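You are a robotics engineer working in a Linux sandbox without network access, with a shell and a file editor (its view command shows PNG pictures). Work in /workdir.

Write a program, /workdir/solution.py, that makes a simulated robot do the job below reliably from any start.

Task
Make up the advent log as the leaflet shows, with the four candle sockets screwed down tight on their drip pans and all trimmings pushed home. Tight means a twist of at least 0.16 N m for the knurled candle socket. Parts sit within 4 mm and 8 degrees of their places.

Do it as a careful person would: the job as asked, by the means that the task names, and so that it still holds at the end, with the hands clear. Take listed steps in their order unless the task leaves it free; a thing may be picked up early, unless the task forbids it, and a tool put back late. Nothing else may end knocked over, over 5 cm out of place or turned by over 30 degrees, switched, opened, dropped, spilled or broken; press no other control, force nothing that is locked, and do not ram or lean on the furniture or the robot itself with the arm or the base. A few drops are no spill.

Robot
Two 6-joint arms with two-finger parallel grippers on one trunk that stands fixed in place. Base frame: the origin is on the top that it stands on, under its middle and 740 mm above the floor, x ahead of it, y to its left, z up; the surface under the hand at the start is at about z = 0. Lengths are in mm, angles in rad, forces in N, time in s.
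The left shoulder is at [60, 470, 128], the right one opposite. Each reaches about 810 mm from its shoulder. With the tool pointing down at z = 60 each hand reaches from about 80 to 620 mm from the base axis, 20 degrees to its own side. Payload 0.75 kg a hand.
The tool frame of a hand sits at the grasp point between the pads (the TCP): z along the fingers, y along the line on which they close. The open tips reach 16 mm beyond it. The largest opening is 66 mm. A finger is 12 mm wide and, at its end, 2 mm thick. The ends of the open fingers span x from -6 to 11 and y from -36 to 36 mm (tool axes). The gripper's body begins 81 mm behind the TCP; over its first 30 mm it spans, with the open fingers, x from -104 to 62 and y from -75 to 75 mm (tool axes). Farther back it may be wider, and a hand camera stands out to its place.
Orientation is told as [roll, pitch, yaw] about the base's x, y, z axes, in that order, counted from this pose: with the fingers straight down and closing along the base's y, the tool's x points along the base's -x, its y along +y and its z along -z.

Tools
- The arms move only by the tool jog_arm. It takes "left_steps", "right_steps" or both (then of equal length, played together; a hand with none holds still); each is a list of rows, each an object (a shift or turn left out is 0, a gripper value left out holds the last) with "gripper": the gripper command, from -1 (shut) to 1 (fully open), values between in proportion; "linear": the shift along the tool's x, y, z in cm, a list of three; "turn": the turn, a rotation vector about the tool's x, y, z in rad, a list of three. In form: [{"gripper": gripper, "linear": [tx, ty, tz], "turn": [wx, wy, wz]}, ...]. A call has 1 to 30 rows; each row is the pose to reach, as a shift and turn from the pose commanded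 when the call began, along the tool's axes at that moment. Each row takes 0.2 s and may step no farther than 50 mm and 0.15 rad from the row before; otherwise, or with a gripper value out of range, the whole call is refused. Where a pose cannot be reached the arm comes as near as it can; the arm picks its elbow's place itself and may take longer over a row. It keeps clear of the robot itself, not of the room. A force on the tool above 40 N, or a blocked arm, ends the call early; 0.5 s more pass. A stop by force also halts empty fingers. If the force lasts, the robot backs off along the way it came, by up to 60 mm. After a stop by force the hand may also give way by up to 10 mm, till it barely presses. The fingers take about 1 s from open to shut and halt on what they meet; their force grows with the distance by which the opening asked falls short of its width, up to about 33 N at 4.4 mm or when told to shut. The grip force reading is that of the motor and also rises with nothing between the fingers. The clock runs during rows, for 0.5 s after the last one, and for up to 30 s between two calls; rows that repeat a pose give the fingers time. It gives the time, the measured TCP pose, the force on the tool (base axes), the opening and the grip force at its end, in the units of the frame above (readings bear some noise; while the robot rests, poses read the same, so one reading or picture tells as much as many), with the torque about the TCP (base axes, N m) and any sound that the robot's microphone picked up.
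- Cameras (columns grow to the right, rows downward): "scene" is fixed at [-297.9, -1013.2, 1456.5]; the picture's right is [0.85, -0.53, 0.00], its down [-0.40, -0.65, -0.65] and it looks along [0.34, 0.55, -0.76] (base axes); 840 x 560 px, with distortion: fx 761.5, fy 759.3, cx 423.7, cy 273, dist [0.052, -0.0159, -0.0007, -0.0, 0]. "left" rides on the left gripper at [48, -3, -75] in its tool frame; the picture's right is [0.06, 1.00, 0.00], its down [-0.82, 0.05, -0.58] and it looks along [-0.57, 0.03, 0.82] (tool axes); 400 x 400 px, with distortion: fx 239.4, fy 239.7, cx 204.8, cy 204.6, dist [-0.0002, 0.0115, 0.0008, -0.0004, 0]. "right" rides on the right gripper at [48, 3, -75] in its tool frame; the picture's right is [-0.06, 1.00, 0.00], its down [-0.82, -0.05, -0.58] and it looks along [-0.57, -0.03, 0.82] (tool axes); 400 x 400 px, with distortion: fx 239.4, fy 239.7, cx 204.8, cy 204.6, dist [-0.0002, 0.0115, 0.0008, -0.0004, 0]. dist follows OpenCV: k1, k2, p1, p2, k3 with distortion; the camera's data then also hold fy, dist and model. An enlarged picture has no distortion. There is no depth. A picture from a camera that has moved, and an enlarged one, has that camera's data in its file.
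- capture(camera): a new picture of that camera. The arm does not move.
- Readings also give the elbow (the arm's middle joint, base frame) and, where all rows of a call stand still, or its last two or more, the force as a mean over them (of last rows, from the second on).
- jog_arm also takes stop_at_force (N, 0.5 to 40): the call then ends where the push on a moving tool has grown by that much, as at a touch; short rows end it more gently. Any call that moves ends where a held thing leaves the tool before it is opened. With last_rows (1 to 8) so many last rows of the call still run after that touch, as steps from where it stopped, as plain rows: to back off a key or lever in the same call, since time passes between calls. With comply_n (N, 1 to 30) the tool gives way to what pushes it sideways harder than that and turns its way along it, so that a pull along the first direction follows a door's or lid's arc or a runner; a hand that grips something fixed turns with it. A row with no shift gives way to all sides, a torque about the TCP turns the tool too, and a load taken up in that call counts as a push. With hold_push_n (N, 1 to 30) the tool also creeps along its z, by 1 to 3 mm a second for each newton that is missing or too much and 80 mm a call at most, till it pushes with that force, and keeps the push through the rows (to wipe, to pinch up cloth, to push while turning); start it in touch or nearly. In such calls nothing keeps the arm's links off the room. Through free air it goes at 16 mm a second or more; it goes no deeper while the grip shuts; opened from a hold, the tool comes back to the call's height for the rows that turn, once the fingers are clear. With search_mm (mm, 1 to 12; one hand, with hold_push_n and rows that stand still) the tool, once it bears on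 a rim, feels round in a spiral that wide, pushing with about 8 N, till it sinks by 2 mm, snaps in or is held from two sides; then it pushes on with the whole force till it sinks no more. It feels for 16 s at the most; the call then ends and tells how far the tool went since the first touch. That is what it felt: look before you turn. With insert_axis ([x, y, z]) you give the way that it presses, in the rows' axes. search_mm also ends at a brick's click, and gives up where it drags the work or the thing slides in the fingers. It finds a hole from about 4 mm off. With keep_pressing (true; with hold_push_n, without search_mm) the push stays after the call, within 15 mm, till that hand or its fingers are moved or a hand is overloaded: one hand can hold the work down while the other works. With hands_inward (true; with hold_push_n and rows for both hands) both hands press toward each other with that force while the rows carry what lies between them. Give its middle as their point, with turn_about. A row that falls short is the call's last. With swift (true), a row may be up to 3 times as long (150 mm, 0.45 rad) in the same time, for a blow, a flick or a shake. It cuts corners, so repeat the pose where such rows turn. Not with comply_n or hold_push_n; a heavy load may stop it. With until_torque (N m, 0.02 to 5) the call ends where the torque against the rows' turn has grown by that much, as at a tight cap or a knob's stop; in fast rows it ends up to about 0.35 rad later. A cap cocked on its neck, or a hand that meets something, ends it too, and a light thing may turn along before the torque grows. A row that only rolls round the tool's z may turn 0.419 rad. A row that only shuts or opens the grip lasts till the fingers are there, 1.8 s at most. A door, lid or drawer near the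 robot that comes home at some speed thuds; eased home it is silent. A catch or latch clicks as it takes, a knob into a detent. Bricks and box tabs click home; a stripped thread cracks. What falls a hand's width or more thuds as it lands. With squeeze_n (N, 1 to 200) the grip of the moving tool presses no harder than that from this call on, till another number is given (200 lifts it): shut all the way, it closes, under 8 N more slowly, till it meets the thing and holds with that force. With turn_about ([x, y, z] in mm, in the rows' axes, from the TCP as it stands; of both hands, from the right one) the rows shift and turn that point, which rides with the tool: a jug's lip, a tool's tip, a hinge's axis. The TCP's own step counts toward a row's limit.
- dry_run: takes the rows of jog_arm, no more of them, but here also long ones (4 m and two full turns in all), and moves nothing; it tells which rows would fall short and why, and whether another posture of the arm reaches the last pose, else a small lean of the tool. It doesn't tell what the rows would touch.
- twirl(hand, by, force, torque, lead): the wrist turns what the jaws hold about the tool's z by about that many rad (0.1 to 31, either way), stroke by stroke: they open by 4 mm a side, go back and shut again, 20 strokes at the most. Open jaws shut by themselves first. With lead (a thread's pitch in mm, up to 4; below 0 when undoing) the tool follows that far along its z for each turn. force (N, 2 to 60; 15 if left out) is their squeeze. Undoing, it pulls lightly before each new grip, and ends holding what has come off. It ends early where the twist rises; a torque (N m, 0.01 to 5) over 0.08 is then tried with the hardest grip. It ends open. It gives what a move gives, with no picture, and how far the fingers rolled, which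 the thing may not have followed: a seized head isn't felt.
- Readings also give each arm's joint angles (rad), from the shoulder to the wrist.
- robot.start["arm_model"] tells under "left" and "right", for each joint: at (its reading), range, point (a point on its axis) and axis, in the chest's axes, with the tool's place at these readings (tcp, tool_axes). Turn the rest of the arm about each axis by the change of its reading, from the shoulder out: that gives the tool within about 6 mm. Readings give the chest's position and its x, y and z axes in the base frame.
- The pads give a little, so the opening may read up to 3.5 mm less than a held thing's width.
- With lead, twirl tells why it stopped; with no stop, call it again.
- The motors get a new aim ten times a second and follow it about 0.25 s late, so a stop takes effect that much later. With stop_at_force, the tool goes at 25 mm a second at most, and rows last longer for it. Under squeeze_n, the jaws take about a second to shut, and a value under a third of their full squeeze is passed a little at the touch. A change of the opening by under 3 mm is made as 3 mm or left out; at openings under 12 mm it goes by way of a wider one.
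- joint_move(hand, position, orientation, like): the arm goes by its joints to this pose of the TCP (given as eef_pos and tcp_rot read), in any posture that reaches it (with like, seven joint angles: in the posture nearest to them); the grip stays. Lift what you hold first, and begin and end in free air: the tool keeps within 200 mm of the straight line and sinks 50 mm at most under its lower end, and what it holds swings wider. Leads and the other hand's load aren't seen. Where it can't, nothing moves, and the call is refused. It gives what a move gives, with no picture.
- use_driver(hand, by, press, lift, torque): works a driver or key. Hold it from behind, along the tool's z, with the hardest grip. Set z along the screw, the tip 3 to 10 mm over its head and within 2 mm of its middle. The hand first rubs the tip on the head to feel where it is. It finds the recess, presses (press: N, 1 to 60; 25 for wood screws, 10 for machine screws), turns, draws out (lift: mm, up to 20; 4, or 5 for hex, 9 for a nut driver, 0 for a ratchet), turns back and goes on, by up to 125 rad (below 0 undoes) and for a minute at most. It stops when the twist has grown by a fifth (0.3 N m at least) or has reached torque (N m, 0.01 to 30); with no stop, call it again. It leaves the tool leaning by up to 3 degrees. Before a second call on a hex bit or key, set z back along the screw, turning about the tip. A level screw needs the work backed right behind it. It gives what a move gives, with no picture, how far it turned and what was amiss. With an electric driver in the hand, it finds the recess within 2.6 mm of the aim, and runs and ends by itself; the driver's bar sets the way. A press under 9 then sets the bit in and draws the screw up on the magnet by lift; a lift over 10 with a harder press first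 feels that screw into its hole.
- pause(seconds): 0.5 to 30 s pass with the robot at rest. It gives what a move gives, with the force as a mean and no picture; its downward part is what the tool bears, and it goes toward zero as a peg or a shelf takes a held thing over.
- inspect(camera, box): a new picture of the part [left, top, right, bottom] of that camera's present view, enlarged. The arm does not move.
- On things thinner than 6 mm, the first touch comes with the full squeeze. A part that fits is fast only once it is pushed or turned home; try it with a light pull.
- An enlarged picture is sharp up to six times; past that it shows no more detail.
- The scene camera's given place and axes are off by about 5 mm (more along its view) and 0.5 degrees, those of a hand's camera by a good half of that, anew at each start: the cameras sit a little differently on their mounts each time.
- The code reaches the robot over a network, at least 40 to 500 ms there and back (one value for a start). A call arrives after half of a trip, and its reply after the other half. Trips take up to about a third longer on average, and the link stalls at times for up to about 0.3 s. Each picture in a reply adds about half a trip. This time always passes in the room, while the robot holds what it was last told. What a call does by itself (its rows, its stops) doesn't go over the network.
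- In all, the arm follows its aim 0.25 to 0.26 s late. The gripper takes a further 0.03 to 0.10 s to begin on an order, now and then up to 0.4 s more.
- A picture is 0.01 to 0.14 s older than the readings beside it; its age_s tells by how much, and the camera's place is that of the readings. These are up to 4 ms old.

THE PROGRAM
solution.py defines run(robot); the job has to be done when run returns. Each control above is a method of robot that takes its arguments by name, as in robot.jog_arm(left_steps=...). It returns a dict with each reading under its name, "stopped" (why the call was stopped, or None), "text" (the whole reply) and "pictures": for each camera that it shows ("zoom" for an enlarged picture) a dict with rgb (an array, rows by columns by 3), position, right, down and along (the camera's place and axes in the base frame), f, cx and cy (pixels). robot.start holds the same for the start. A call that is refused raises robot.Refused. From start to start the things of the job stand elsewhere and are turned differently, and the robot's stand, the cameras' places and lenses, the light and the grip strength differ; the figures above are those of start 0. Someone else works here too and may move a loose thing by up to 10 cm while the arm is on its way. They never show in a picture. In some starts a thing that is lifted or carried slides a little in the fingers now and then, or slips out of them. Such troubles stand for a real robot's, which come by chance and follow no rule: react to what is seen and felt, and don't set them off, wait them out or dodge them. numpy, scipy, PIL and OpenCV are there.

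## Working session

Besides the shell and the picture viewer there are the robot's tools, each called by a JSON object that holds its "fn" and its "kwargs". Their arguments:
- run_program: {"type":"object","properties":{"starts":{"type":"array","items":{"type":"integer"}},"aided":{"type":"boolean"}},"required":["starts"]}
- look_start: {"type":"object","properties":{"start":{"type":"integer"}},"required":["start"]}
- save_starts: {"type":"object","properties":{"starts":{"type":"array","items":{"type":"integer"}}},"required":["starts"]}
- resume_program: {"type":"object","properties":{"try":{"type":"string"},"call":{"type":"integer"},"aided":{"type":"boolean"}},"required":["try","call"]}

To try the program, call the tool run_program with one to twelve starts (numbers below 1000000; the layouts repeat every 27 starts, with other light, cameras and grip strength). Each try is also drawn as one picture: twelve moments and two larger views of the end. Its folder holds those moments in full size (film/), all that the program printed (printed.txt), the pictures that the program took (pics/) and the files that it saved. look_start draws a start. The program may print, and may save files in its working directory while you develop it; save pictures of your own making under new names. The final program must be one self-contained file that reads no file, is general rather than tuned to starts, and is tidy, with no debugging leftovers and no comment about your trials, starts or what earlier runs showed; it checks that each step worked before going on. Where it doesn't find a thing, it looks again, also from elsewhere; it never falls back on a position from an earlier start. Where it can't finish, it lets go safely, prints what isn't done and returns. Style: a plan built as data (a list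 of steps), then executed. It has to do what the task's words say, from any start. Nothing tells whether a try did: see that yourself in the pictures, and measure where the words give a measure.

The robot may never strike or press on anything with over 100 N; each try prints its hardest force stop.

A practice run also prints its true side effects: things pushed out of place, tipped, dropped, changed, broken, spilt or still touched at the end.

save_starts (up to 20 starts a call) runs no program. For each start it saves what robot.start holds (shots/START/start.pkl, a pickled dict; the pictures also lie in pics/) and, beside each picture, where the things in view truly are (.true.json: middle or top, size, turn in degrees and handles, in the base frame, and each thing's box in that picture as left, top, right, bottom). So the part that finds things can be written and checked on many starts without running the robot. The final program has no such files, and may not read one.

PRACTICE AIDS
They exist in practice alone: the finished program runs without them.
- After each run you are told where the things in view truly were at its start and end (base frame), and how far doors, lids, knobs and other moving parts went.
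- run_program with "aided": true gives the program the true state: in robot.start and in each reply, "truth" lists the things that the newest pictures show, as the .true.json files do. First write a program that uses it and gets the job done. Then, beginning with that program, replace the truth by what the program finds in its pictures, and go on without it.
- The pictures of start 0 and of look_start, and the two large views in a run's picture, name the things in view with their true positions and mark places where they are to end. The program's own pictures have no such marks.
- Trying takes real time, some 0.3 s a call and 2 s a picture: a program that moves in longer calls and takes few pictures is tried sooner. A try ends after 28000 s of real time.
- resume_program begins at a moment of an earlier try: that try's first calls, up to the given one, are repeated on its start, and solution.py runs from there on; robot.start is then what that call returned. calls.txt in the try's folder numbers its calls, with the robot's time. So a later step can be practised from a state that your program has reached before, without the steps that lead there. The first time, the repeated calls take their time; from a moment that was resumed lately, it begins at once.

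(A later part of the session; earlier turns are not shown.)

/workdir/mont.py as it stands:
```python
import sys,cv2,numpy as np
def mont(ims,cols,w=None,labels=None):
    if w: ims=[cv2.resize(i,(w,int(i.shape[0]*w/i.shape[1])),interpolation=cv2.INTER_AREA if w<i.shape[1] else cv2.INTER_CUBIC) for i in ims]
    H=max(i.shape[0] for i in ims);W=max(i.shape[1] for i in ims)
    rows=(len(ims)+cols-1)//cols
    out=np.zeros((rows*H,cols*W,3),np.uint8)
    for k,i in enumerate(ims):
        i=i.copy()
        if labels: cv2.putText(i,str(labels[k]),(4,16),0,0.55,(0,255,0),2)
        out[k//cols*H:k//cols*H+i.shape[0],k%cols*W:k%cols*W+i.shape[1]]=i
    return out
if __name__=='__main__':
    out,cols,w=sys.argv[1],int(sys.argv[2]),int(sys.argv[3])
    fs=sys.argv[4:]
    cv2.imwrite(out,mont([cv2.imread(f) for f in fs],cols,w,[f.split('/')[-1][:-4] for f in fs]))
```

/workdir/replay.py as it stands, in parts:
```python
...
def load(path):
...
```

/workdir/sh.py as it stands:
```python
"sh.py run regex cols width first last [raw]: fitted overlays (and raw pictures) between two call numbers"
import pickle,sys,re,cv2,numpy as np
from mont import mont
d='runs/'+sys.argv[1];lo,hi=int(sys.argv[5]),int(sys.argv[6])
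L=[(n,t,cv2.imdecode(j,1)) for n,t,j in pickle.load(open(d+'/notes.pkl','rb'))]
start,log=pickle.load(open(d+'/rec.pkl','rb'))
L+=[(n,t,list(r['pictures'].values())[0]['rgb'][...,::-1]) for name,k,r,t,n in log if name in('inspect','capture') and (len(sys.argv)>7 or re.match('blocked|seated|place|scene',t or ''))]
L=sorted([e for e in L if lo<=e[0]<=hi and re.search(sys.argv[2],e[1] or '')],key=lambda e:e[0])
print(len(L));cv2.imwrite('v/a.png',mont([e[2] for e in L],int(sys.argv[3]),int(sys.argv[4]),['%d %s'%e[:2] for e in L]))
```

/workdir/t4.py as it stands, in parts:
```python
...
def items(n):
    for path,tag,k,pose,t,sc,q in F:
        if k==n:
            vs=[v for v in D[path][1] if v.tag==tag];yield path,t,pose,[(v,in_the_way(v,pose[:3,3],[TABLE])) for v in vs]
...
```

```bash
cd /workdir && for s in 0 9 13; do echo == $s; grep -v ' found ' runs/014_start$s/log.txt | cut -c1-260 | head -48; done
```

```text
== 0
23 40s left cal 9 [-0.  -0.3 -0.   1.3  0.2  2.3] [ 0.9  0.2 -3.4]
44 76s right cal 9 [ 1.1 -0.1 -0.2 -3.4 -0.2 -3.4] [-1.4 -3.1  0.7]
93 138s log [378.    9.5  36.2] 0.0962133394910902 [(array([365.2, 341.4,  -0. ]), np.float64(0.21)), (array([ 366.3, -312.7,   -0. ]), np.float64(0.17)), (array([520.5,   9.5,   0. ]), np.float64(0.26))]
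93 138s JOB drip pan 0 50
97 168s  sight drip pan [436.7 288.2  24. ] t0 q0.52 -> drip pan [437.  287.7  23.4] t0 q0.44
97 168s  hop left pitch 0 w 54 cost 0.5 [377.9  59.5  36.1] 0.0 final
101 174s   pre [-0.8  0.2  0.8] q 0.65 bias -1.0
105 182s   grip miss [ 0.8 -0.3  0.6] gap 51.4 of 54.0 F [-2.8  1.   0.6]
106 184s   lifted [ 0.   0.5 25.6] gap 51.4 F [-1.2  0.9 -5.7]
114 196s    reg [0. 0.] 0.00 [[[-0.4, 0.2], [-0.3, 0.3], [-0.2, 0.4], [-1.1, 0.1]], [[0.1, -0.0], [0.2, -0.0]]]
114 196s   observe drip pan [379.2  59.7  61.9] t10 q0.39 foot change [ 2.1  0.8 -4.5] axis change 9.5 at [2.1 0.9 7.9]
119 204s    reg [0. 0.] 0.00 [[[0.4, 0.0], [0.1, 0.3]], [[0.0, 0.2], [0.0, 0.4], [-0.9, 0.1]]]
119 204s   observe drip pan [380.5  59.6  63.7] t2 q0.33 foot change [ 0.4 -0.4  0.3] axis change 1.9 at [ 2.7 -0.   9.6]
120 207s   over [ 0.4 -0.   3.3]
121 219s   search [-1.2 -1.2 -8.9] F [ 1.7 -3.   1. ] gap 50.8 219.0 stopped in row 10 (left hand): it sank and bears again, or is held from two sides; the commanded pose is now the measured one | the left tool went since the first touch: [-2.2, -0.8, -6.4] st
126 224s    reg [0. 0.] 0.00 [[[0.0, 0.0], [0.1, 0.2], [0.1, 0.4], [-0.7, -0.1]], [[0.0, 0.0], [0.1, 0.0]]]
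126 224s   observe drip pan [378.3  59.4  50.1] t11 q0.48 foot change [2.8 1.7 5.3] axis change 11.1 at [ 1.4  0.7 -3.9]
132 233s    reg [0. 0.] 0.00 [[[0.1, -0.1]], [[-0.4, 0.5], [-0.5, 0.5]]]
132 233s   observe drip pan [375.8  61.3  58.6] t11 q0.46 foot change [-0.9  0.1 -0.4] axis change 0.4 at [-1.2  2.5  4.6]
132 233s  TROUBLE the drip pan sits too askew in the fingers
146 259s  sight drip pan [219.5  80.1  11.1] t20 q0.44 -> drip pan [219.8  78.9   6.3] t0 q0.55
146 259s  hop left pitch 15 w 54 cost 0.6 [377.9  59.5  36.1] 0.0 final
150 265s   pre [ 0.5 -0.   1. ] q 0.64 bias -0.0
154 273s   grip miss [-0.6 -0.1  0.5] gap 51.1 of 54.0 F [ 0.6 -1.2 -0.7]
155 275s   lifted [ 0.4 -0.6 25.5] gap 51.1 F [-0.4  0.9 -5. ]
163 287s    reg [0. 0.] 0.00 [[[-0.3, 0.5], [-0.3, 0.7], [-0.3, 1.0]], [[-0.1, 0.3], [0.2, 0.1]]]
163 287s   observe drip pan [379.5  59.4  68. ] t1 q0.44 foot change [-0.  -0.3 -0.9] axis change 0.6 at [ 1.6 -0.1 13.9]
164 290s   over [-0.2 -0.4  2. ]
165 308s   search [-6.4 -1.8 -0.3] F [ 9.4 -8.7 13.5] gap 51.1 308.2 None | the left tool went since the first touch: [-6.2, -1.3, -0.5]
169 313s    reg [0. 0.] 0.00 [[[-0.0, 0.3]], [[0.5, 0.2], [0.5, 0.5], [0.4, 0.7], [0.4, -0.4]]]
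169 313s   observe drip pan [370.8  58.5  53.8] t2 q0.44 foot change [0.2 0.2 0.5] axis change 1.7 at [-6.8 -1.1 -0.3]
174 320s    reg [0. 0.] 0.00 [[[-0.0, 0.2], [-0.2, 0.5], [-0.4, 0.6], [-0.0, -0.5]], [[-0.1, -0.1]]]
174 320s   observe drip pan [362.4  63.7  52.6] t10 q0.43 foot change [-0.2  0.4 -1.3] axis change 8.4 at [-14.5   4.5  -1.4]
175 325s   over [-8.6  3.  -8. ]
176 328s   over [-6.9  3.6 -7.7]
177 332s   over [-4.6  3.6 -7.1]
178 335s   over [-4.7  3.3 -7.3]
179 338s   over [-4.5  3.5 -7.4]
180 346s   search [ -3.9   2.1 -13. ] F [-0.8  0.8 -0.7] gap 50.0 346.5 stopped in row 10 (left hand): it sank and bears again, or is held from two sides; the commanded pose is now the measured one | the left tool went since the first touch: [0.5, -1.2, -5.9] 
186 353s    reg [0. 0.] 0.00 [[[0.1, 0.6], [-0.0, 0.5], [0.4, 0.5]], [[0.2, 0.0], [0.3, 0.1]]]
186 353s   observe drip pan [375.9  61.2  52.2] t33 q0.49 foot change [ 5.1  0.1 12. ] axis change 34.2 at [ 1.3  2.2 -1. ]
192 361s    reg [0. 0.] 0.00 [[[0.2, 0.1], [0.3, 0.1]], [[0.6, 0.2], [0.5, 0.1], [1.0, 0.0]]]
192 361s   observe drip pan [374.9  62.6  59.4] t32 q0.50 foot change [0.2 0.5 0.1] axis change 0.9 at [0.1 3.6 6.2]
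192 361s  TROUBLE the drip pan sits too askew in the fingers
207 391s  sight drip pan [180.6  77.6  18.3] t25 q0.55 -> drip pan [181.6  75.6   6.3] t0 q0.58
207 391s  hop left pitch -15 w 54 cost 0.6 [377.9  59.5  36.1] 0.0 final
211 398s   pre [0.2 0.6 0.6] q 0.59 bias -0.0
215 405s   grip miss [ 0.8 -2.1  3.1] gap 52.1 of 54.0 F [ 0.7 -0.2 -0.3]
== 9
23 32s left cal 9 [ 0.  -0.1 -0.   1.8  1.7 -1.6] [ 1.3 -0.1  2.4]
44 61s right cal 9 [ 0.5  0.1 -0.5 -1.1 -0.   0.2] [ 3.9  3.2 -5.4]
92 110s log [374.5  12.   36.2] 0.39107509552621095 [(array([359.8, 343. ,  -0. ]), np.float64(0.17)), (array([ 363.9, -309.8,   -0. ]), np.float64(0.19)), (array([527.5,  13. ,   0. ]), np.float64(0.2))]
92 110s JOB drip pan 0 50
96 140s  sight drip pan [359.3 270.3  15.6] t0 q0.42 -> drip pan [360.1 268.1  23.5] t0 q0.44
96 140s  hop left pitch 0 w 54 cost 0.5 [374.2  62.   36.1] 0.0 final
100 145s   pre [-0.2  0.7  0.1] q 0.60 bias -0.5
104 151s   grip miss [ 1.1  0.3 -0.7] gap 52.5 of 54.0 F [-1.3  1.2  0.3]
105 153s   lifted [ 0.5 -1.  25.8] gap 52.2 F [-1.1  1.2 -5.6]
114 165s    reg [0. 0.] 0.00 [[[-1.2, -0.5], [-0.6, -1.0], [-1.0, -1.0]], [[0.1, 0.2], [0.5, -0.2], [0.3, 0.8]]]
114 165s   observe drip pan [374.4  59.2  65.3] t7 q0.41 foot change [ 0.2 -0.2 -2.7] axis change 7.1 at [ 0.5 -2.1 11.2]
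115 167s   over [-0.6 -0.3  0.5]
116 184s   search [-0.3  0.2 -7.6] F [  7.4 -12.3  12.2] gap 51.0 184.8 None | the left tool went since the first touch: [-0.4, 1.3, -6.6]
123 192s    reg [0. 0.] 0.00 [[[-0.8, -0.3], [-0.6, -0.3], [-0.4, -0.3], [-0.7, -0.2]], [[-0.6, 1.2], [0.3, 1.3], [-0.2, 1.0]]]
123 192s   observe drip pan [373.7  67.5  52.7] t8 q0.35 foot change [0.7 4.1 6.8] axis change 9.5 at [-0.1  6.4 -1.3]
130 200s    reg [0. 0.] 0.00 [[[-0.7, 0.7], [0.4, 0.7], [0.0, 0.3]], [[-0.2, -0.8], [-0.3, -0.8], [0.1, -0.8]]]
130 200s   observe drip pan [373.8  81.6  51.5] t8 q0.33 foot change [-0.3 -0.9 -0.3] axis change 2.9 at [-0.1 20.5 -2.5]
130 200s  TROUBLE the drip pan sits too askew in the fingers
145 225s  sight drip pan [180.  159.2   8.6] t14 q0.44 -> drip pan [180.3 159.9   6.1] t0 q0.52
145 225s  hop left pitch 15 w 54 cost 0.6 [374.2  62.   36.1] 0.0 final
149 229s   pre [-0.1  0.6 -0.2] q 0.62 bias -0.0
153 235s   grip miss [-0.9 -0.1  1.1] gap 51.0 of 54.0 F [-2.6  3.8  0.1]
154 237s   lifted [ 0.5 -1.  26.5] gap 51.0 F [-0.9  0.9 -5.7]
164 250s    reg [0. 0.] 0.00 [[[-0.4, -0.2], [0.9, 0.1], [0.7, -0.6]], [[0.0, 0.1], [-0.1, 0.4], [0.0, 0.1]]]
164 250s   observe drip pan [373.8  61.4  69.3] t11 q0.38 foot change [-0.2 -0.3  0.1] axis change 10.7 at [-0.7  0.5 15.3]
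165 253s   over [0.3 1.5 0.9]
166 256s   over [-1.2 -0.4  2.3]
167 258s   over [ 0.3 -0.6  2.7]
168 275s   search [ 4.8 -0.8 -1.6] F [ 5.7 -5.  15.7] gap 51.0 275.8 None | the left tool went since the first touch: [3.4, 0.9, -1.4]
174 282s    reg [0. 0.] 0.00 [[[-0.3, 0.3], [-0.4, 0.4]], [[0.6, 0.1], [0.1, -0.4]]]
174 282s   observe drip pan [380.6  62.9  48.7] t10 q0.32 foot change [1.2 3.5 0.9] axis change 10.0 at [ 6.7  1.8 -5.3]
181 292s    reg [0. 0.] 0.00 [[[-0.1, 1.7], [-0.6, 0.9], [-0.5, 2.1]], [[-0.3, -1.0], [0.2, -0.9]]]
181 292s   observe drip pan [372.9  66.4  47.2] t5 q0.34 foot change [-1.7  2.8 -6.5] axis change 5.1 at [-1.2  4.9 -6.9]
188 300s    reg [0. 0.] 0.00 [[[-0.5, -0.6], [0.0, -0.6]], [[-0.7, 1.5], [-0.4, 0.7], [-1.2, 1.6]]]
188 300s   observe drip pan [366.   60.6  45.4] t6 q0.31 foot change [ 0.3  1.5 -0.2] axis change 4.7 at [-8.2 -0.8 -8.7]
189 304s   over [ -8.    0.5 -10.9]
190 307s   over [ -5.5   2.8 -10.3]
191 311s   over [-3.8  3.3 -9.9]
192 314s   over [-3.5  2.9 -9.8]
193 317s   over [-3.   2.9 -9.9]
194 334s   search [  0.2  -3.  -16.8] F [ 11.3 -12.3  10.9] gap 50.5 334.1 None | the left tool went since the first touch: [2.9, -5.1, -6.8]
199 339s    reg [0. 0.] 0.00 [[[-1.1, 0.9], [-0.7, -0.2], [-1.7, 0.4]], [[-0.1, -0.7], [0.5, -0.7]]]
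199 339s   observe drip pan [376.   56.5  52.3] t32 q0.40 foot change [ 3.8 -0.  16. ] axis change 32.2 at [ 3.1 -2.6 -0.9]
206 347s    reg [0. 0.] 0.00 [[[-0.0, -0.7], [0.5, -0.7]], [[0.2, 0.9], [0.1, 0.0], [-0.3, 1.3]]]
206 347s   observe drip pan [366.6  62.   50.5] t32 q0.46 foot change [ 0.4 -0.1 -1.3] axis change 1.3 at [-6.6  3.  -2.7]
206 347s  TROUBLE the drip pan sits too askew in the fingers
220 371s  sight drip pan [222.1 -41.6  14.4] t16 q0.52 -> drip pan [220.2 -43.    6. ] t0 q0.59
220 371s  hop left pitch -15 w 54 cost 0.6 [374.2  62.   36.1] 0.0 final
== 13
23 37s left cal 9 [ 0.  -0.4  0.2 -2.  -1.2  5.4] [ 1.4  0.  -2.4]
44 71s right cal 9 [-0.7 -0.2 -0.1  0.6  1.9  0.6] [-2.  -4.1  1.4]
93 129s log [374.9   6.3  36.2] -0.5604859424102914 [(array([353.8, 336.8,  -0. ]), np.float64(0.2)), (array([ 337.9, -300.2,   -0. ]), np.float64(0.15)), (array([537.1, -20.7,   0. ]), np.float64(0.22))]
93 129s JOB drip pan 0 50
97 158s  sight drip pan [204.8 167.7   6.3] t0 q0.37 -> drip pan [205.9 167.1   5.5] t0 q0.56
97 158s  hop left pitch 0 w 54 cost 0.5 [375.4  56.3  36.1] 0.0 final
101 164s   pre [-0.   0.4  1.6] q 0.59 bias -0.5
105 171s   grip miss [ 0.1  1.  -0.4] gap 52.8 of 54.0 F [-0.9  1.9 -0.5]
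106 174s   lifted [ 0.7 -1.6 25.4] gap 52.8 F [ 0.   1.2 -5.9]
116 187s    reg [0. 0.] 0.00 [[[-0.4, 0.1]], [[-0.3, -0.3], [-0.1, -0.1]]]
116 187s   observe drip pan [374.3  60.5  61.4] t10 q0.46 foot change [ 0.6  1.6 -3.7] axis change 9.7 at [-0.4  5.   7.4]
122 196s    reg [0. 0.] 0.00 [[[0.2, 0.3], [0.3, 0.4], [-0.6, 0.2]], [[-0.2, -0.1], [-0.2, -0.1], [0.1, -0.1], [-0.1, -0.0]]]
122 196s   observe drip pan [379.3  61.7  58.8] t2 q0.37 foot change [ 1.2 -0.2 -1. ] axis change 2.5 at [4.2 5.3 4.7]
123 200s   over [-0.   0.3  1.9]
124 213s   search [-3.2  0.5 -8.9] F [ 0.7 -1.6  2. ] gap 52.8 213.8 stopped in row 10 (left hand): it sank and bears again, or is held from two sides; the commanded pose is now the measured one | the left tool went since the first touch: [-2.9, 0.7, -6.4] sto
128 217s    reg [0. 0.] 0.00 [[[-0.1, -0.4], [-0.0, -0.4], [0.2, -0.4], [-0.0, -0.3]], [[0.4, 0.1], [0.6, 0.2], [0.7, 0.4], [-0.3, 0.2]]]
128 217s   observe drip pan [375.   57.1  50.1] t18 q0.42 foot change [ 3.8 -0.7  5.2] axis change 17.7 at [ 1.3 -0.1 -3.7]
133 223s    reg [0. 0.] 0.00 [[[-0.1, 0.2], [0.1, 0.4], [0.2, 0.5], [-0.8, 0.3]], [[-0.5, 0.1], [-0.4, 0.1], [-0.2, 0.1], [-0.4, 0.3]]]
133 223s   observe drip pan [376.4  56.3  62.4] t18 q0.42 foot change [ 0.3 -0.2  0.3] axis change 0.4 at [ 2.6 -0.9  8.6]
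133 223s  TROUBLE the drip pan sits too askew in the fingers
147 249s  sight drip pan [179.7 159.8   9.6] t19 q0.56 -> drip pan [178.6 159.6   5.9] t0 q0.53
147 249s  hop left pitch 15 w 54 cost 0.6 [375.4  56.3  36.1] 0.0 final
151 255s   pre [0.  0.4 0.2] q 0.62 bias -0.5
155 262s   grip miss [ 0.1  0.1 -0.9] gap 52.8 of 54.0 F [0.7 1.  0.3]
156 264s   lifted [ 0.3 -1.9 27.3] gap 52.8 F [-0.7  0.7 -6.1]
166 279s    reg [0. 0.] 0.00 [[[0.1, -0.5], [0.2, -0.6], [-0.1, 0.4], [-0.1, 0.3]], [[0.4, -0.0], [0.3, -0.2]]]
166 279s   observe drip pan [372.8  56.6  63.4] t9 q0.33 foot change [-0.2 -0.2 -1.3] axis change 9.0 at [-2.4  1.2  9.4]
167 282s   over [-1.3  0.7  0. ]
168 285s   over [1.5 1.2 2.5]
169 287s   over [-1.9 -1.1  1.8]
170 290s   over [0.3 0.8 3. ]
171 293s   over [0.1 0.  3.6]
172 299s   search [ 9.9  7.6 -6.5] F [ 2.2 -2.3  1. ] gap 52.4 299.5 stopped in row 10 (left hand): it sank and bears again, or is held from two sides; the commanded pose is now the measured one | the left tool went since the first touch: [9.4, 8.2, -5.2] stop
177 306s    reg [0. 0.] 0.00 [[[-0.0, -0.4], [0.1, -0.6]], [[-0.1, 0.4]]]
177 306s   observe drip pan [385.2  65.8  46.1] t19 q0.35 foot change [-1.  -0.1 -1.5] axis change 19.3 at [ 8.9  7.8 -7.7]
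183 315s    reg [0. 0.] 0.00 [[[-0.2, 0.4], [-0.2, 0.7]], [[0.3, -0.1], [0.2, -0.1]]]
183 315s   observe drip pan [385.   67.1  60.6] t18 q0.44 foot change [ 1.4  1.1 -1.4] axis change 2.7 at [8.9 9.1 6.8]
184 319s   over [-1.3  0.3 -2.1]
185 322s   over [-0.9 -1.   0.9]
186 325s   over [-1.3 -0.4  0.9]
187 328s   over [-2.4  0.8 -2.7]
188 331s   over [-0.8  2.3 -2.2]
189 335s   search [ -0.7   0.2 -12.1] F [-0.6  2.   0.2] gap 51.7 335.7 stopped in row 10 (left hand): it sank and bears again, or is held from two sides; the commanded pose is now the measured one | the left tool went since the first touch: [-0.8, -0.8, -5.8]
194 342s    reg [0. 0.] 0.00 [[[-0.1, -0.3], [0.2, -0.4]], [[-0.2, -0.4], [0.1, -0.4]]]
194 342s   observe drip pan [374.   52.6  47.1] t30 q0.46 foot change [ 2.2 -1.7  5.6] axis change 30.2 at [ 1.2 -2.  -6.2]
198 347s    reg [0. 0.] 0.00 [[[-0.3, -0.4], [-0.1, -0.5], [-0.6, -0.4]], [[-0.3, -0.4], [-0.1, -0.4], [-0.6, -0.3]]]
198 347s   observe drip pan [372.4  52.7  60.1] t31 q0.51 foot change [-1.   0.3  2.2] axis change 1.4 at [-0.5 -1.8  6.8]
198 347s  TROUBLE the drip pan sits too askew in the fingers
```

```bash
cd /workdir && python3 sh.py 014_start0 'observe' 4 400 105 195
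```

```text
18
```

View /workdir/v/a.png

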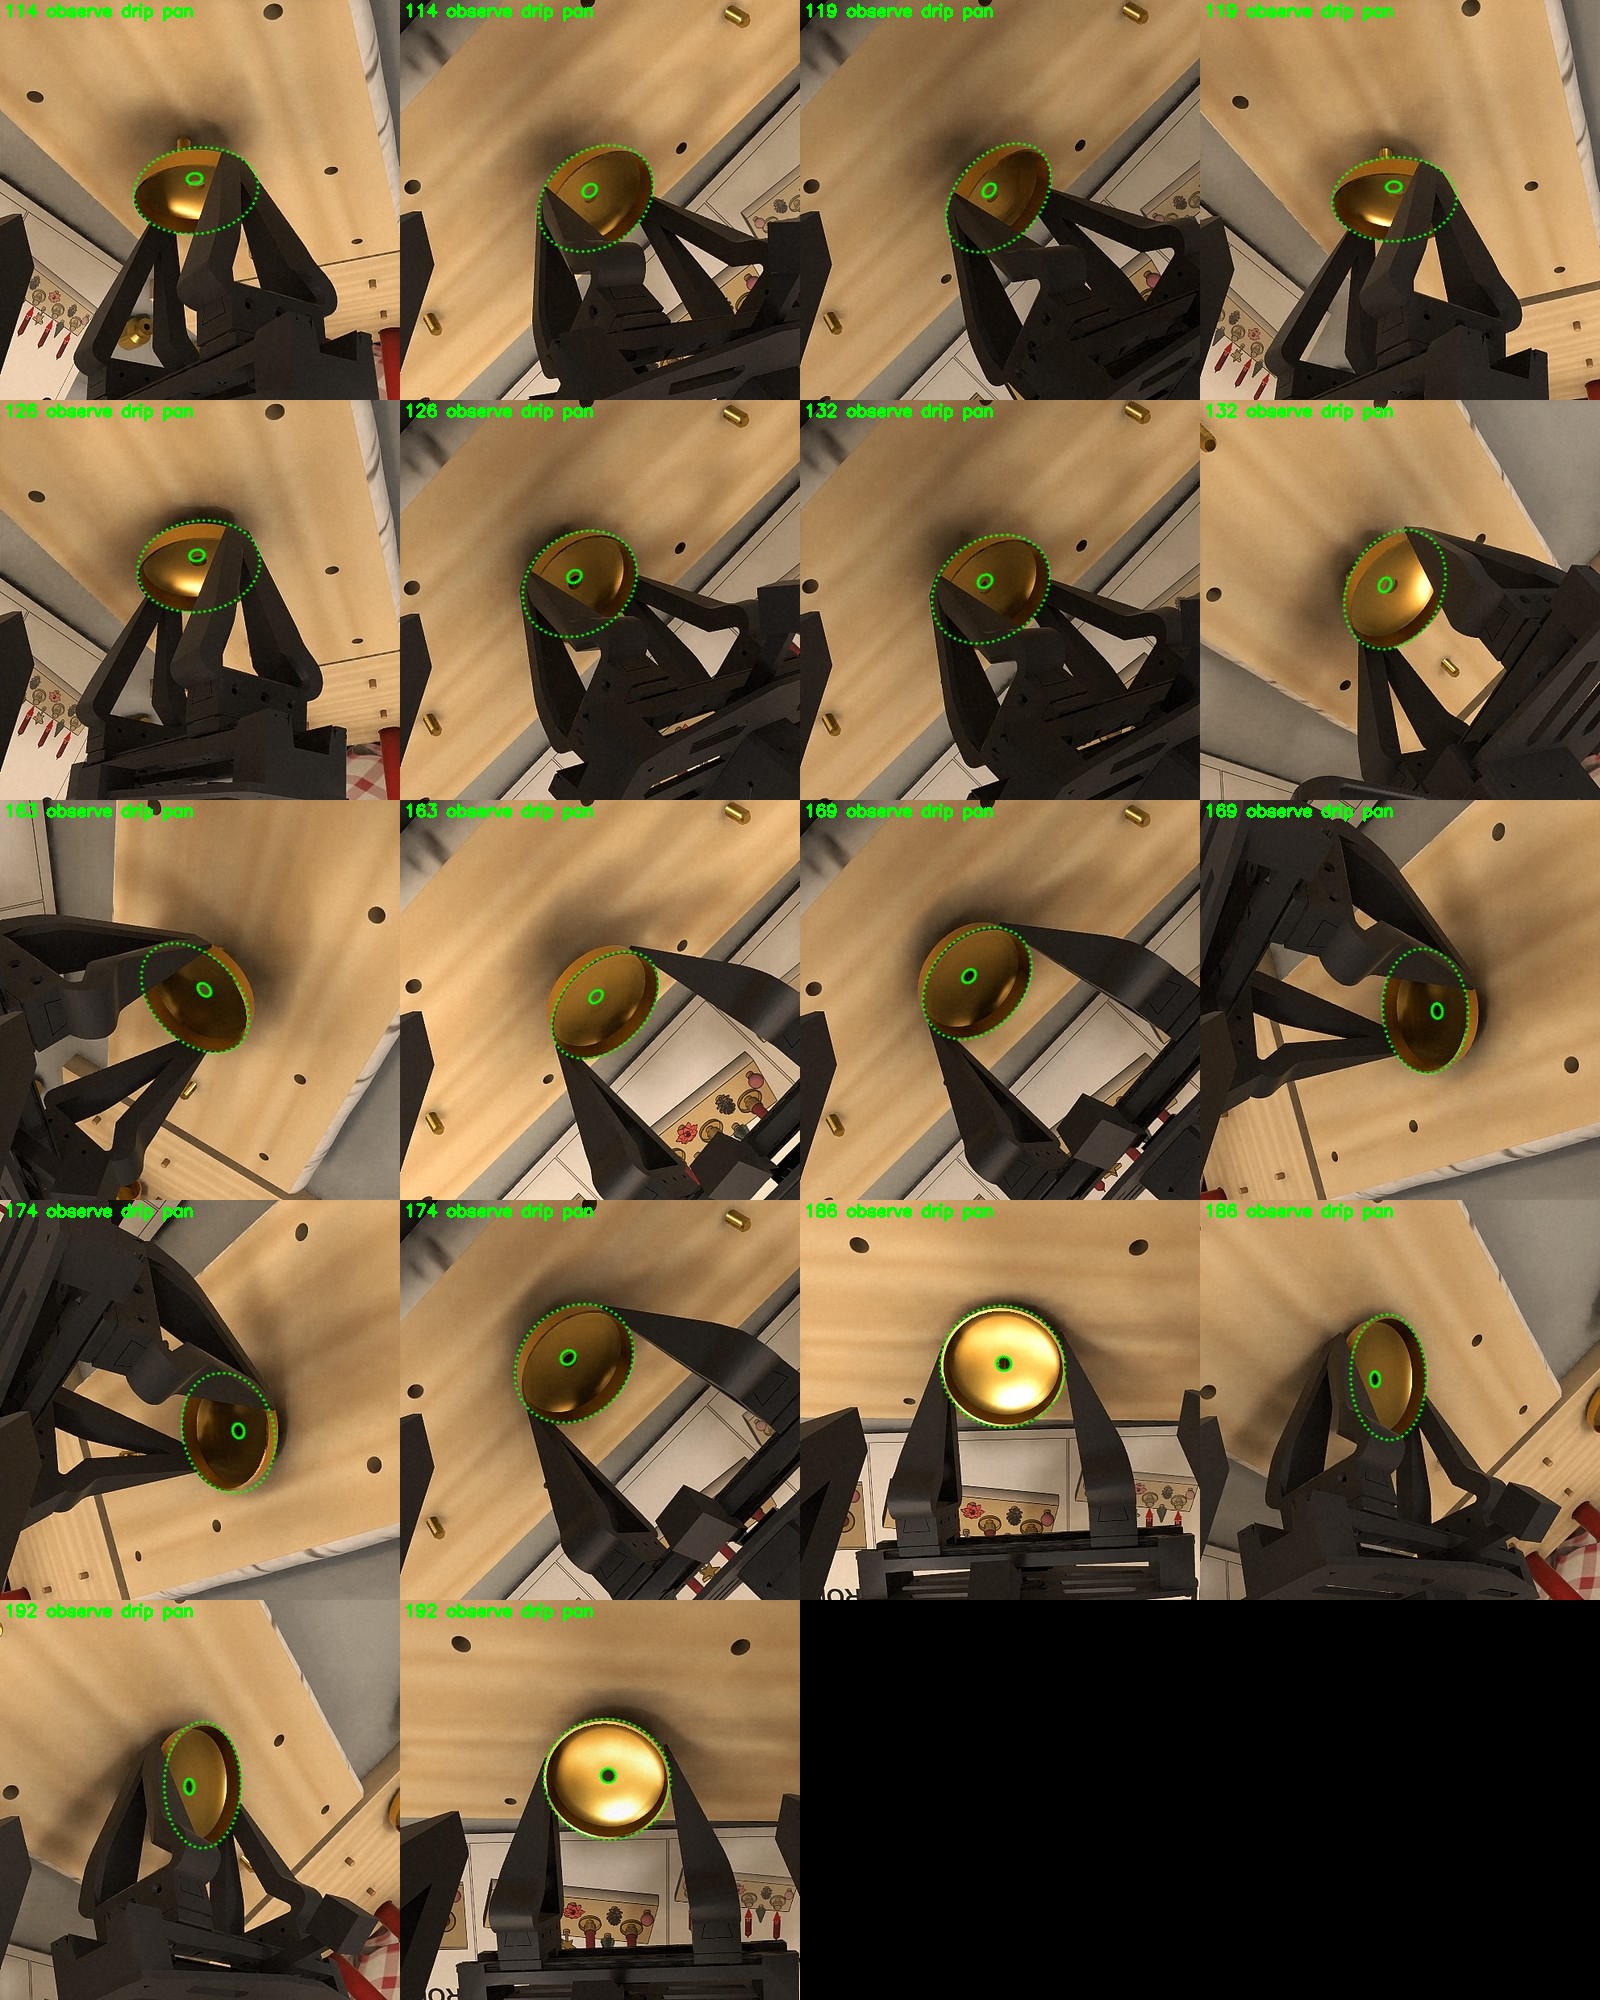

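```bash
cd /workdir && cat replay.py && cat > t.py <<'E'
import pickle,sys,numpy as np
np.set_printoptions(precision=1,suppress=True,linewidth=200)
start,log=pickle.load(open('runs/%s/rec.pkl'%sys.argv[1],'rb'))
last=None
for name,k,r,tag,n in log:
    if isinstance(r,str) or not int(sys.argv[2])<=n<=int(sys.argv[3]): continue
    T=[t for t in r.get('truth',[]) if 'pan' in t['name'] and abs(t['centre'][0]-378)<25 and abs(t['centre'][1]-60)<30]
    if T and name=='inspect' and T[0]!=last:
        last=T[0];print(n,tag,{k:v for k,v in T[0].items() if k not in('name','box')})
E
python3 t.py 014_start0 100 195; python3 t.py 014_start13 100 195; ls x*.py; cat x3.py | head -70
```

```text
"dev: rebuild arms and views from a recording"
import pickle,sys
from lib import *
from mont import mont
np.set_printoptions(precision=2,suppress=True,linewidth=200)
class Fake:
    def __init__(s,start): s.start=start
def load(path):
    start,log=pickle.load(open(path+'/rec.pkl','rb'))
    rb=Fake(start);arms={n:Arm(rb,n) for n in SIDES};views=[]
    for name,k,r,tag,n in log:
        for a in arms.values():
            if a.name+'_joint angles' in r: a.read(r)
        if name=='inspect' and k['camera'] in arms:
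            a=arms[k['camera']];v=View(r['pictures']['zoom'],a);v.tag=tag;v.n=n;v.reply=a.reply;v.pic=r['pictures']['zoom'];v.box=k['box'];views.append(v)
    return start,log,arms,views
def calibrated(path):
    import os
    start,log,arms,views=load(path);c=Calibration(arms.values());f=path+'/cal.pkl'
    if os.path.exists(f): c.values=pickle.load(open(f,'rb'));c.use(c.values)
    else:
        for v in views:
            if v.tag=='cal': v.place();c.add(v)
        solve=c.solve;c.solve=lambda:0
        for v in views:
            if v.tag=='survey': v.place();c.add(v)
        solve();pickle.dump(c.values,open(f,'wb'))
    for v in views: v.place()
    return start,log,arms,views,c
KN={'pan':PAN,'socket':SOCKET,'candle':CANDLE,'tree':TREE,'star':STAR,'cone':CONE,'bauble':BAUBLE,'poinsettia':FLOWER}
def greys(arms,views):
    for a in arms.values():
        vs=[v for v in views if v.arm is a and v.tag in('cal','survey')]
        if vs: a.grey=grey_of(vs)
def draw(v,parts,solids=(),col=(0,255,0)):
    im=np.ascontiguousarray(v.rgb[...,::-1])
    for p in parts:
        for u in outline(p.kind,p.pose,v,in_the_way(v,p.middle,solids),1.5)[1]: cv2.circle(im,np.round(u*8).astype(int),7,col,-1,cv2.LINE_AA,3)
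    return im
class Tape:
    "feeds recorded replies back, in order"
    class Refused(Exception): pass
    def __init__(s,path): s.start,s.log=pickle.load(open(path+'/rec.pkl','rb'));s.i=0;s.tag=None;s.truth=s.start.get('truth')
    def __getattr__(s,name):
        def f(**k):
            e=s.log[s.i];s.i+=1;assert e[0]==name,(e[0],name,s.i);s.truth=e[2].get('truth',s.truth);return e[2]
        return f
112 observe drip pan {'centre': [378.0, 59.0, 65.0], 'size': [54.0, 54.0, 11.0], 'yaw': 111.0, 'tilt': 0, 'foot_top_z': [59.0, 71.0]}
114 observe drip pan {'centre': [377.0, 59.0, 65.0], 'size': [54.0, 54.0, 11.0], 'yaw': 111.0, 'tilt': 0, 'foot_top_z': [60.0, 71.0]}
117 observe drip pan {'centre': [379.0, 60.0, 66.0], 'size': [54.0, 54.0, 11.0], 'yaw': 112.0, 'tilt': 10, 'foot_top_z': [55.0, 77.0]}
119 observe drip pan {'centre': [379.0, 60.0, 67.0], 'size': [54.0, 54.0, 11.0], 'yaw': 112.0, 'tilt': 9, 'foot_top_z': [56.0, 78.0]}
124 observe drip pan {'centre': [377.0, 59.0, 53.0], 'size': [54.0, 54.0, 11.0], 'yaw': 109.0, 'tilt': 2, 'foot_top_z': [46.0, 60.0]}
129 observe drip pan {'centre': [375.0, 60.0, 62.0], 'size': [54.0, 54.0, 11.0], 'yaw': 108.0, 'tilt': 2, 'foot_top_z': [56.0, 69.0]}
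132 observe drip pan {'centre': [375.0, 61.0, 62.0], 'size': [54.0, 54.0, 11.0], 'yaw': 108.0, 'tilt': 2, 'foot_top_z': [55.0, 68.0]}
161 observe drip pan {'centre': [378.0, 60.0, 67.0], 'size': [54.0, 54.0, 11.0], 'yaw': 176.0, 'tilt': 0, 'foot_top_z': [61.0, 73.0]}
163 observe drip pan {'centre': [379.0, 60.0, 67.0], 'size': [54.0, 54.0, 11.0], 'yaw': 176.0, 'tilt': 0, 'foot_top_z': [62.0, 73.0]}
167 observe drip pan {'centre': [371.0, 58.0, 53.0], 'size': [54.0, 54.0, 11.0], 'yaw': 175.0, 'tilt': 3, 'foot_top_z': [46.0, 60.0]}
169 observe drip pan {'centre': [370.0, 59.0, 53.0], 'size': [54.0, 54.0, 11.0], 'yaw': 175.0, 'tilt': 3, 'foot_top_z': [46.0, 60.0]}
172 observe drip pan {'centre': [363.0, 64.0, 53.0], 'size': [54.0, 54.0, 11.0], 'yaw': 175.0, 'tilt': 2, 'foot_top_z': [47.0, 60.0]}
174 observe drip pan {'centre': [363.0, 64.0, 53.0], 'size': [54.0, 54.0, 11.0], 'yaw': 175.0, 'tilt': 2, 'foot_top_z': [46.0, 60.0]}
183 observe drip pan {'centre': [376.0, 62.0, 51.0], 'size': [54.0, 54.0, 11.0], 'yaw': 173.0, 'tilt': 30, 'foot_top_z': [30.0, 72.0]}
189 observe drip pan {'centre': [375.0, 63.0, 59.0], 'size': [54.0, 54.0, 11.0], 'yaw': 173.0, 'tilt': 29, 'foot_top_z': [37.0, 80.0]}
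112 observe drip pan {'centre': [377.0, 63.0, 64.0], 'size': [54.0, 54.0, 11.0], 'yaw': -27.0, 'tilt': 0, 'foot_top_z': [58.0, 70.0]}
116 observe drip pan {'centre': [376.0, 64.0, 64.0], 'size': [54.0, 54.0, 11.0], 'yaw': -27.0, 'tilt': 0, 'foot_top_z': [58.0, 69.0]}
120 observe drip pan {'centre': [381.0, 65.0, 62.0], 'size': [54.0, 54.0, 11.0], 'yaw': -28.0, 'tilt': 9, 'foot_top_z': [51.0, 73.0]}
126 observe drip pan {'centre': [375.0, 61.0, 53.0], 'size': [54.0, 54.0, 11.0], 'yaw': -22.0, 'tilt': 19, 'foot_top_z': [35.0, 71.0]}
131 observe drip pan {'centre': [377.0, 60.0, 65.0], 'size': [54.0, 54.0, 11.0], 'yaw': -22.0, 'tilt': 19, 'foot_top_z': [47.0, 83.0]}
162 observe drip pan {'centre': [374.0, 61.0, 64.0], 'size': [54.0, 54.0, 11.0], 'yaw': -94.0, 'tilt': 1, 'foot_top_z': [58.0, 70.0]}
175 observe drip pan {'centre': [386.0, 68.0, 51.0], 'size': [54.0, 54.0, 11.0], 'yaw': -93.0, 'tilt': 30, 'foot_top_z': [29.0, 73.0]}
180 observe drip pan {'centre': [385.0, 69.0, 67.0], 'size': [54.0, 54.0, 11.0], 'yaw': -93.0, 'tilt': 30, 'foot_top_z': [45.0, 90.0]}
183 observe drip pan {'centre': [385.0, 68.0, 67.0], 'size': [54.0, 54.0, 11.0], 'yaw': -93.0, 'tilt': 30, 'foot_top_z': [45.0, 90.0]}
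193 observe drip pan {'centre': [373.0, 56.0, 50.0], 'size': [54.0, 54.0, 11.0], 'yaw': -94.0, 'tilt': 26, 'foot_top_z': [29.0, 72.0]}
x1.py
x2.py
x2b.py
x3.py
x3b.py
x4.py
xc.py
CAL=(((375,90,390),(375,0),(0,-1),0),((330,170,330),(375,60),(.5,-1),0),((300,100,340),(375,40),(1,0),.35),((260,40,300),(375,30),(-1,0),.35),((400,230,300),(375,40),(0,1),0),((370,150,260),(375,100),(-1,-.6),.3),((200,130,220),(375,80),(-1,.4),.3),((420,300,240),(375,100),(-.3,1),.1),((230,120,190),(375,100),(1,0),.3))
def go(a,T):
    q=a.chain.solve(T)
    if not a.chain.within_limits(q,.03): raise Trouble('limits %s'%np.degrees(q))
    a.swing(q)
def park(a): go(a,frame(DOWN,[250,470*a.side,300]))
def setup(robot,names=('left','right')):
    L,R=Arm(robot,'left'),Arm(robot,'right');park(L);park(R);c=Calibration([L,R])
    for a in (L,R):
        if a.name not in names: continue
        s=a.side;robot.tag='cal';o=[]
        for eye,tgt,top,r in CAL:
            y=c.log[1,3]
            go(a,camera_pose(np.array(eye)*[1,s,1]+[0,y,0],np.array([tgt[0],y+s*tgt[1],36]),np.array([top[0],s*top[1],0.]),r)@inverse(a.mount))
            o.append(int(c.add(a.look())))
        robot.tag='tips'
        go(a,frame(DOWN,[190,a.side*130,250]))
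        for y in (-33,33): a.look(apply(a.pose,[3,y,16]),12)
        park(a);say(a.name,o,np.degrees(a.zero),a.mount[:3,3]-a.told_mount[:3,3])
    say('log',c.log[:3,3],np.degrees(c.log[1,0]),'rms',c.misses(c.values).std());robot.tag=None
    return L,R,c
def scene(robot,p,tag,half=45):
    pic=robot.start['pictures']['scene'];l=apply(inverse(given_camera(pic)),np.array(p,float));u,v=pic['cx']+pic['f']*l[0]/l[2],pic['cy']+pic['f']*l[1]/l[2]
    robot.tag=tag;robot.inspect(camera='scene',box=[int(u-half),int(v-half),int(u+half),int(v+half)])
def tell(a,tag):
    r=a.reply;extra=[l for l in r['text'].split('\n') if not l.startswith(('left_','right_','chest','time_s','truth','left joints','right joints'))]
    say(tag,'| tcp',a.pose[:3,3],'F',a.force,'gap',a.gap,'grip',r[a.name+'_gripper_force'],'t',r['time_s'],r['stopped'],' '.join(extra)[:400])
def true(robot,name,near):
    ts=[t for t in robot.truth if name in t['name']]
    return min(ts,key=lambda t:norm(np.array(t['centre'][:2])-near[:2]))
def down(yaw,p): return frame(turn(Z*yaw)@DOWN,p)
def rough_solids(c):
    return FIXTURES+[block((-75,-212,-36),(75,212,15)).at(c.log),block((180,230,0),(540,470,110)),block((180,-430,0),(540,-220,105)),Solid([(x,y,z) for y in(-220,260) for x,z in((520,0),(760,0),(640,270),(760,270))])]
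def view_from(a,other,target,want,dist,solids,least=25):
    solids=solids+arm_solids(other)
    q,eyes=viewpoints(a,target,dome([88,75,62,50,38,26]),[dist*.85,dist,dist*1.25],solids[:4]+arm_solids(other))
    cost=angle_between(eyes-target,want)*3+abs(np.log(norm(eyes-target)/dist))+.3*effort(q,a.true_angles())
    i=first_clear(a,q,cost,solids,least)
    if i is None: raise Trouble('no view')
    for w in route(a,q[i],solids): a.swing(w)
def dev(robot):
    L,R,c=setup(robot);T0=robot.start['truth'];S=rough_solids(c)
    for a,o in ((L,R),(R,L)):
        s=a.side;robot.tag='survey';V=[]
        for x,y in ((150,250),(170,70),(310,200),(470,80),(590,280),(630,440),(460,300),(450,480),(300,400)):
            t=np.array([x,s*y+(30 if s>0 else 10),10.])
            try: view_from(a,o,t,Z,330,S);V.append(a.look())
            except Trouble as e: say('survey',x,y,e)
        targets=[(t['name'],np.array(t['centre'])) for t in T0 if (t['centre'][1]>15)==(s>0) and not('candle' in t['name'] and t['centre'][0]>300 and 'socket' not in t['name'])]
        if s>0:
            acc=np.zeros((260,200));w=acc+.01;gx,gy=np.meshgrid(np.arange(200)*3+100.,np.arange(260)*3-100.)
            for v in V:
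                g=np.log(cv2.GaussianBlur(v.rgb.astype('f'),(0,0),.7)+4);m=(g[...,1]-g[...,2]>.72).astype('f');ok=(g.max(2)>3.9).astype('f')
                uv=v.project(np.stack([gx,gy,gx*0+18],-1)).astype('f')
                acc+=cv2.remap(m,uv,None,1);w+=cv2.remap(ok,uv,None,1)
            h=cv2.GaussianBlur(acc/w,(0,0),3)
            for n,p in targets:
                if 'pan' in n: h[np.hypot(gx-p[0],gy-p[1])<40]=0
            targets=[t for t in targets if 'socket' not in t[0]]
            for k in range(4):
                i=np.unravel_index(h.argmax(),h.shape);p=np.array([gx[i],gy[i],18]);say('socket',p,h[i]);h[np.hypot(gx-p[0],gy-p[1])<35]=0;targets.append(('socket',p))
        for n,p in sorted(targets,key=lambda t:t[1][0]):
            d=unit((p-a.chain.shoulder)*[1,1,0]);side=np.cross(Z,d)
            for want in (Z-.2*d+.5*side,Z-.6*d-.8*side):
                try: view_from(a,o,p,want,200,S);robot.tag='part %s %d %d'%(n.split()[-2 if 'pick' in n else -1],p[0],p[1]);a.look(p,62)
                except Trouble as e: say(n,p,e)
        for w in route(a,a.chain.solve(frame(DOWN,[250,470*s,300])),S): a.swing(w)
```

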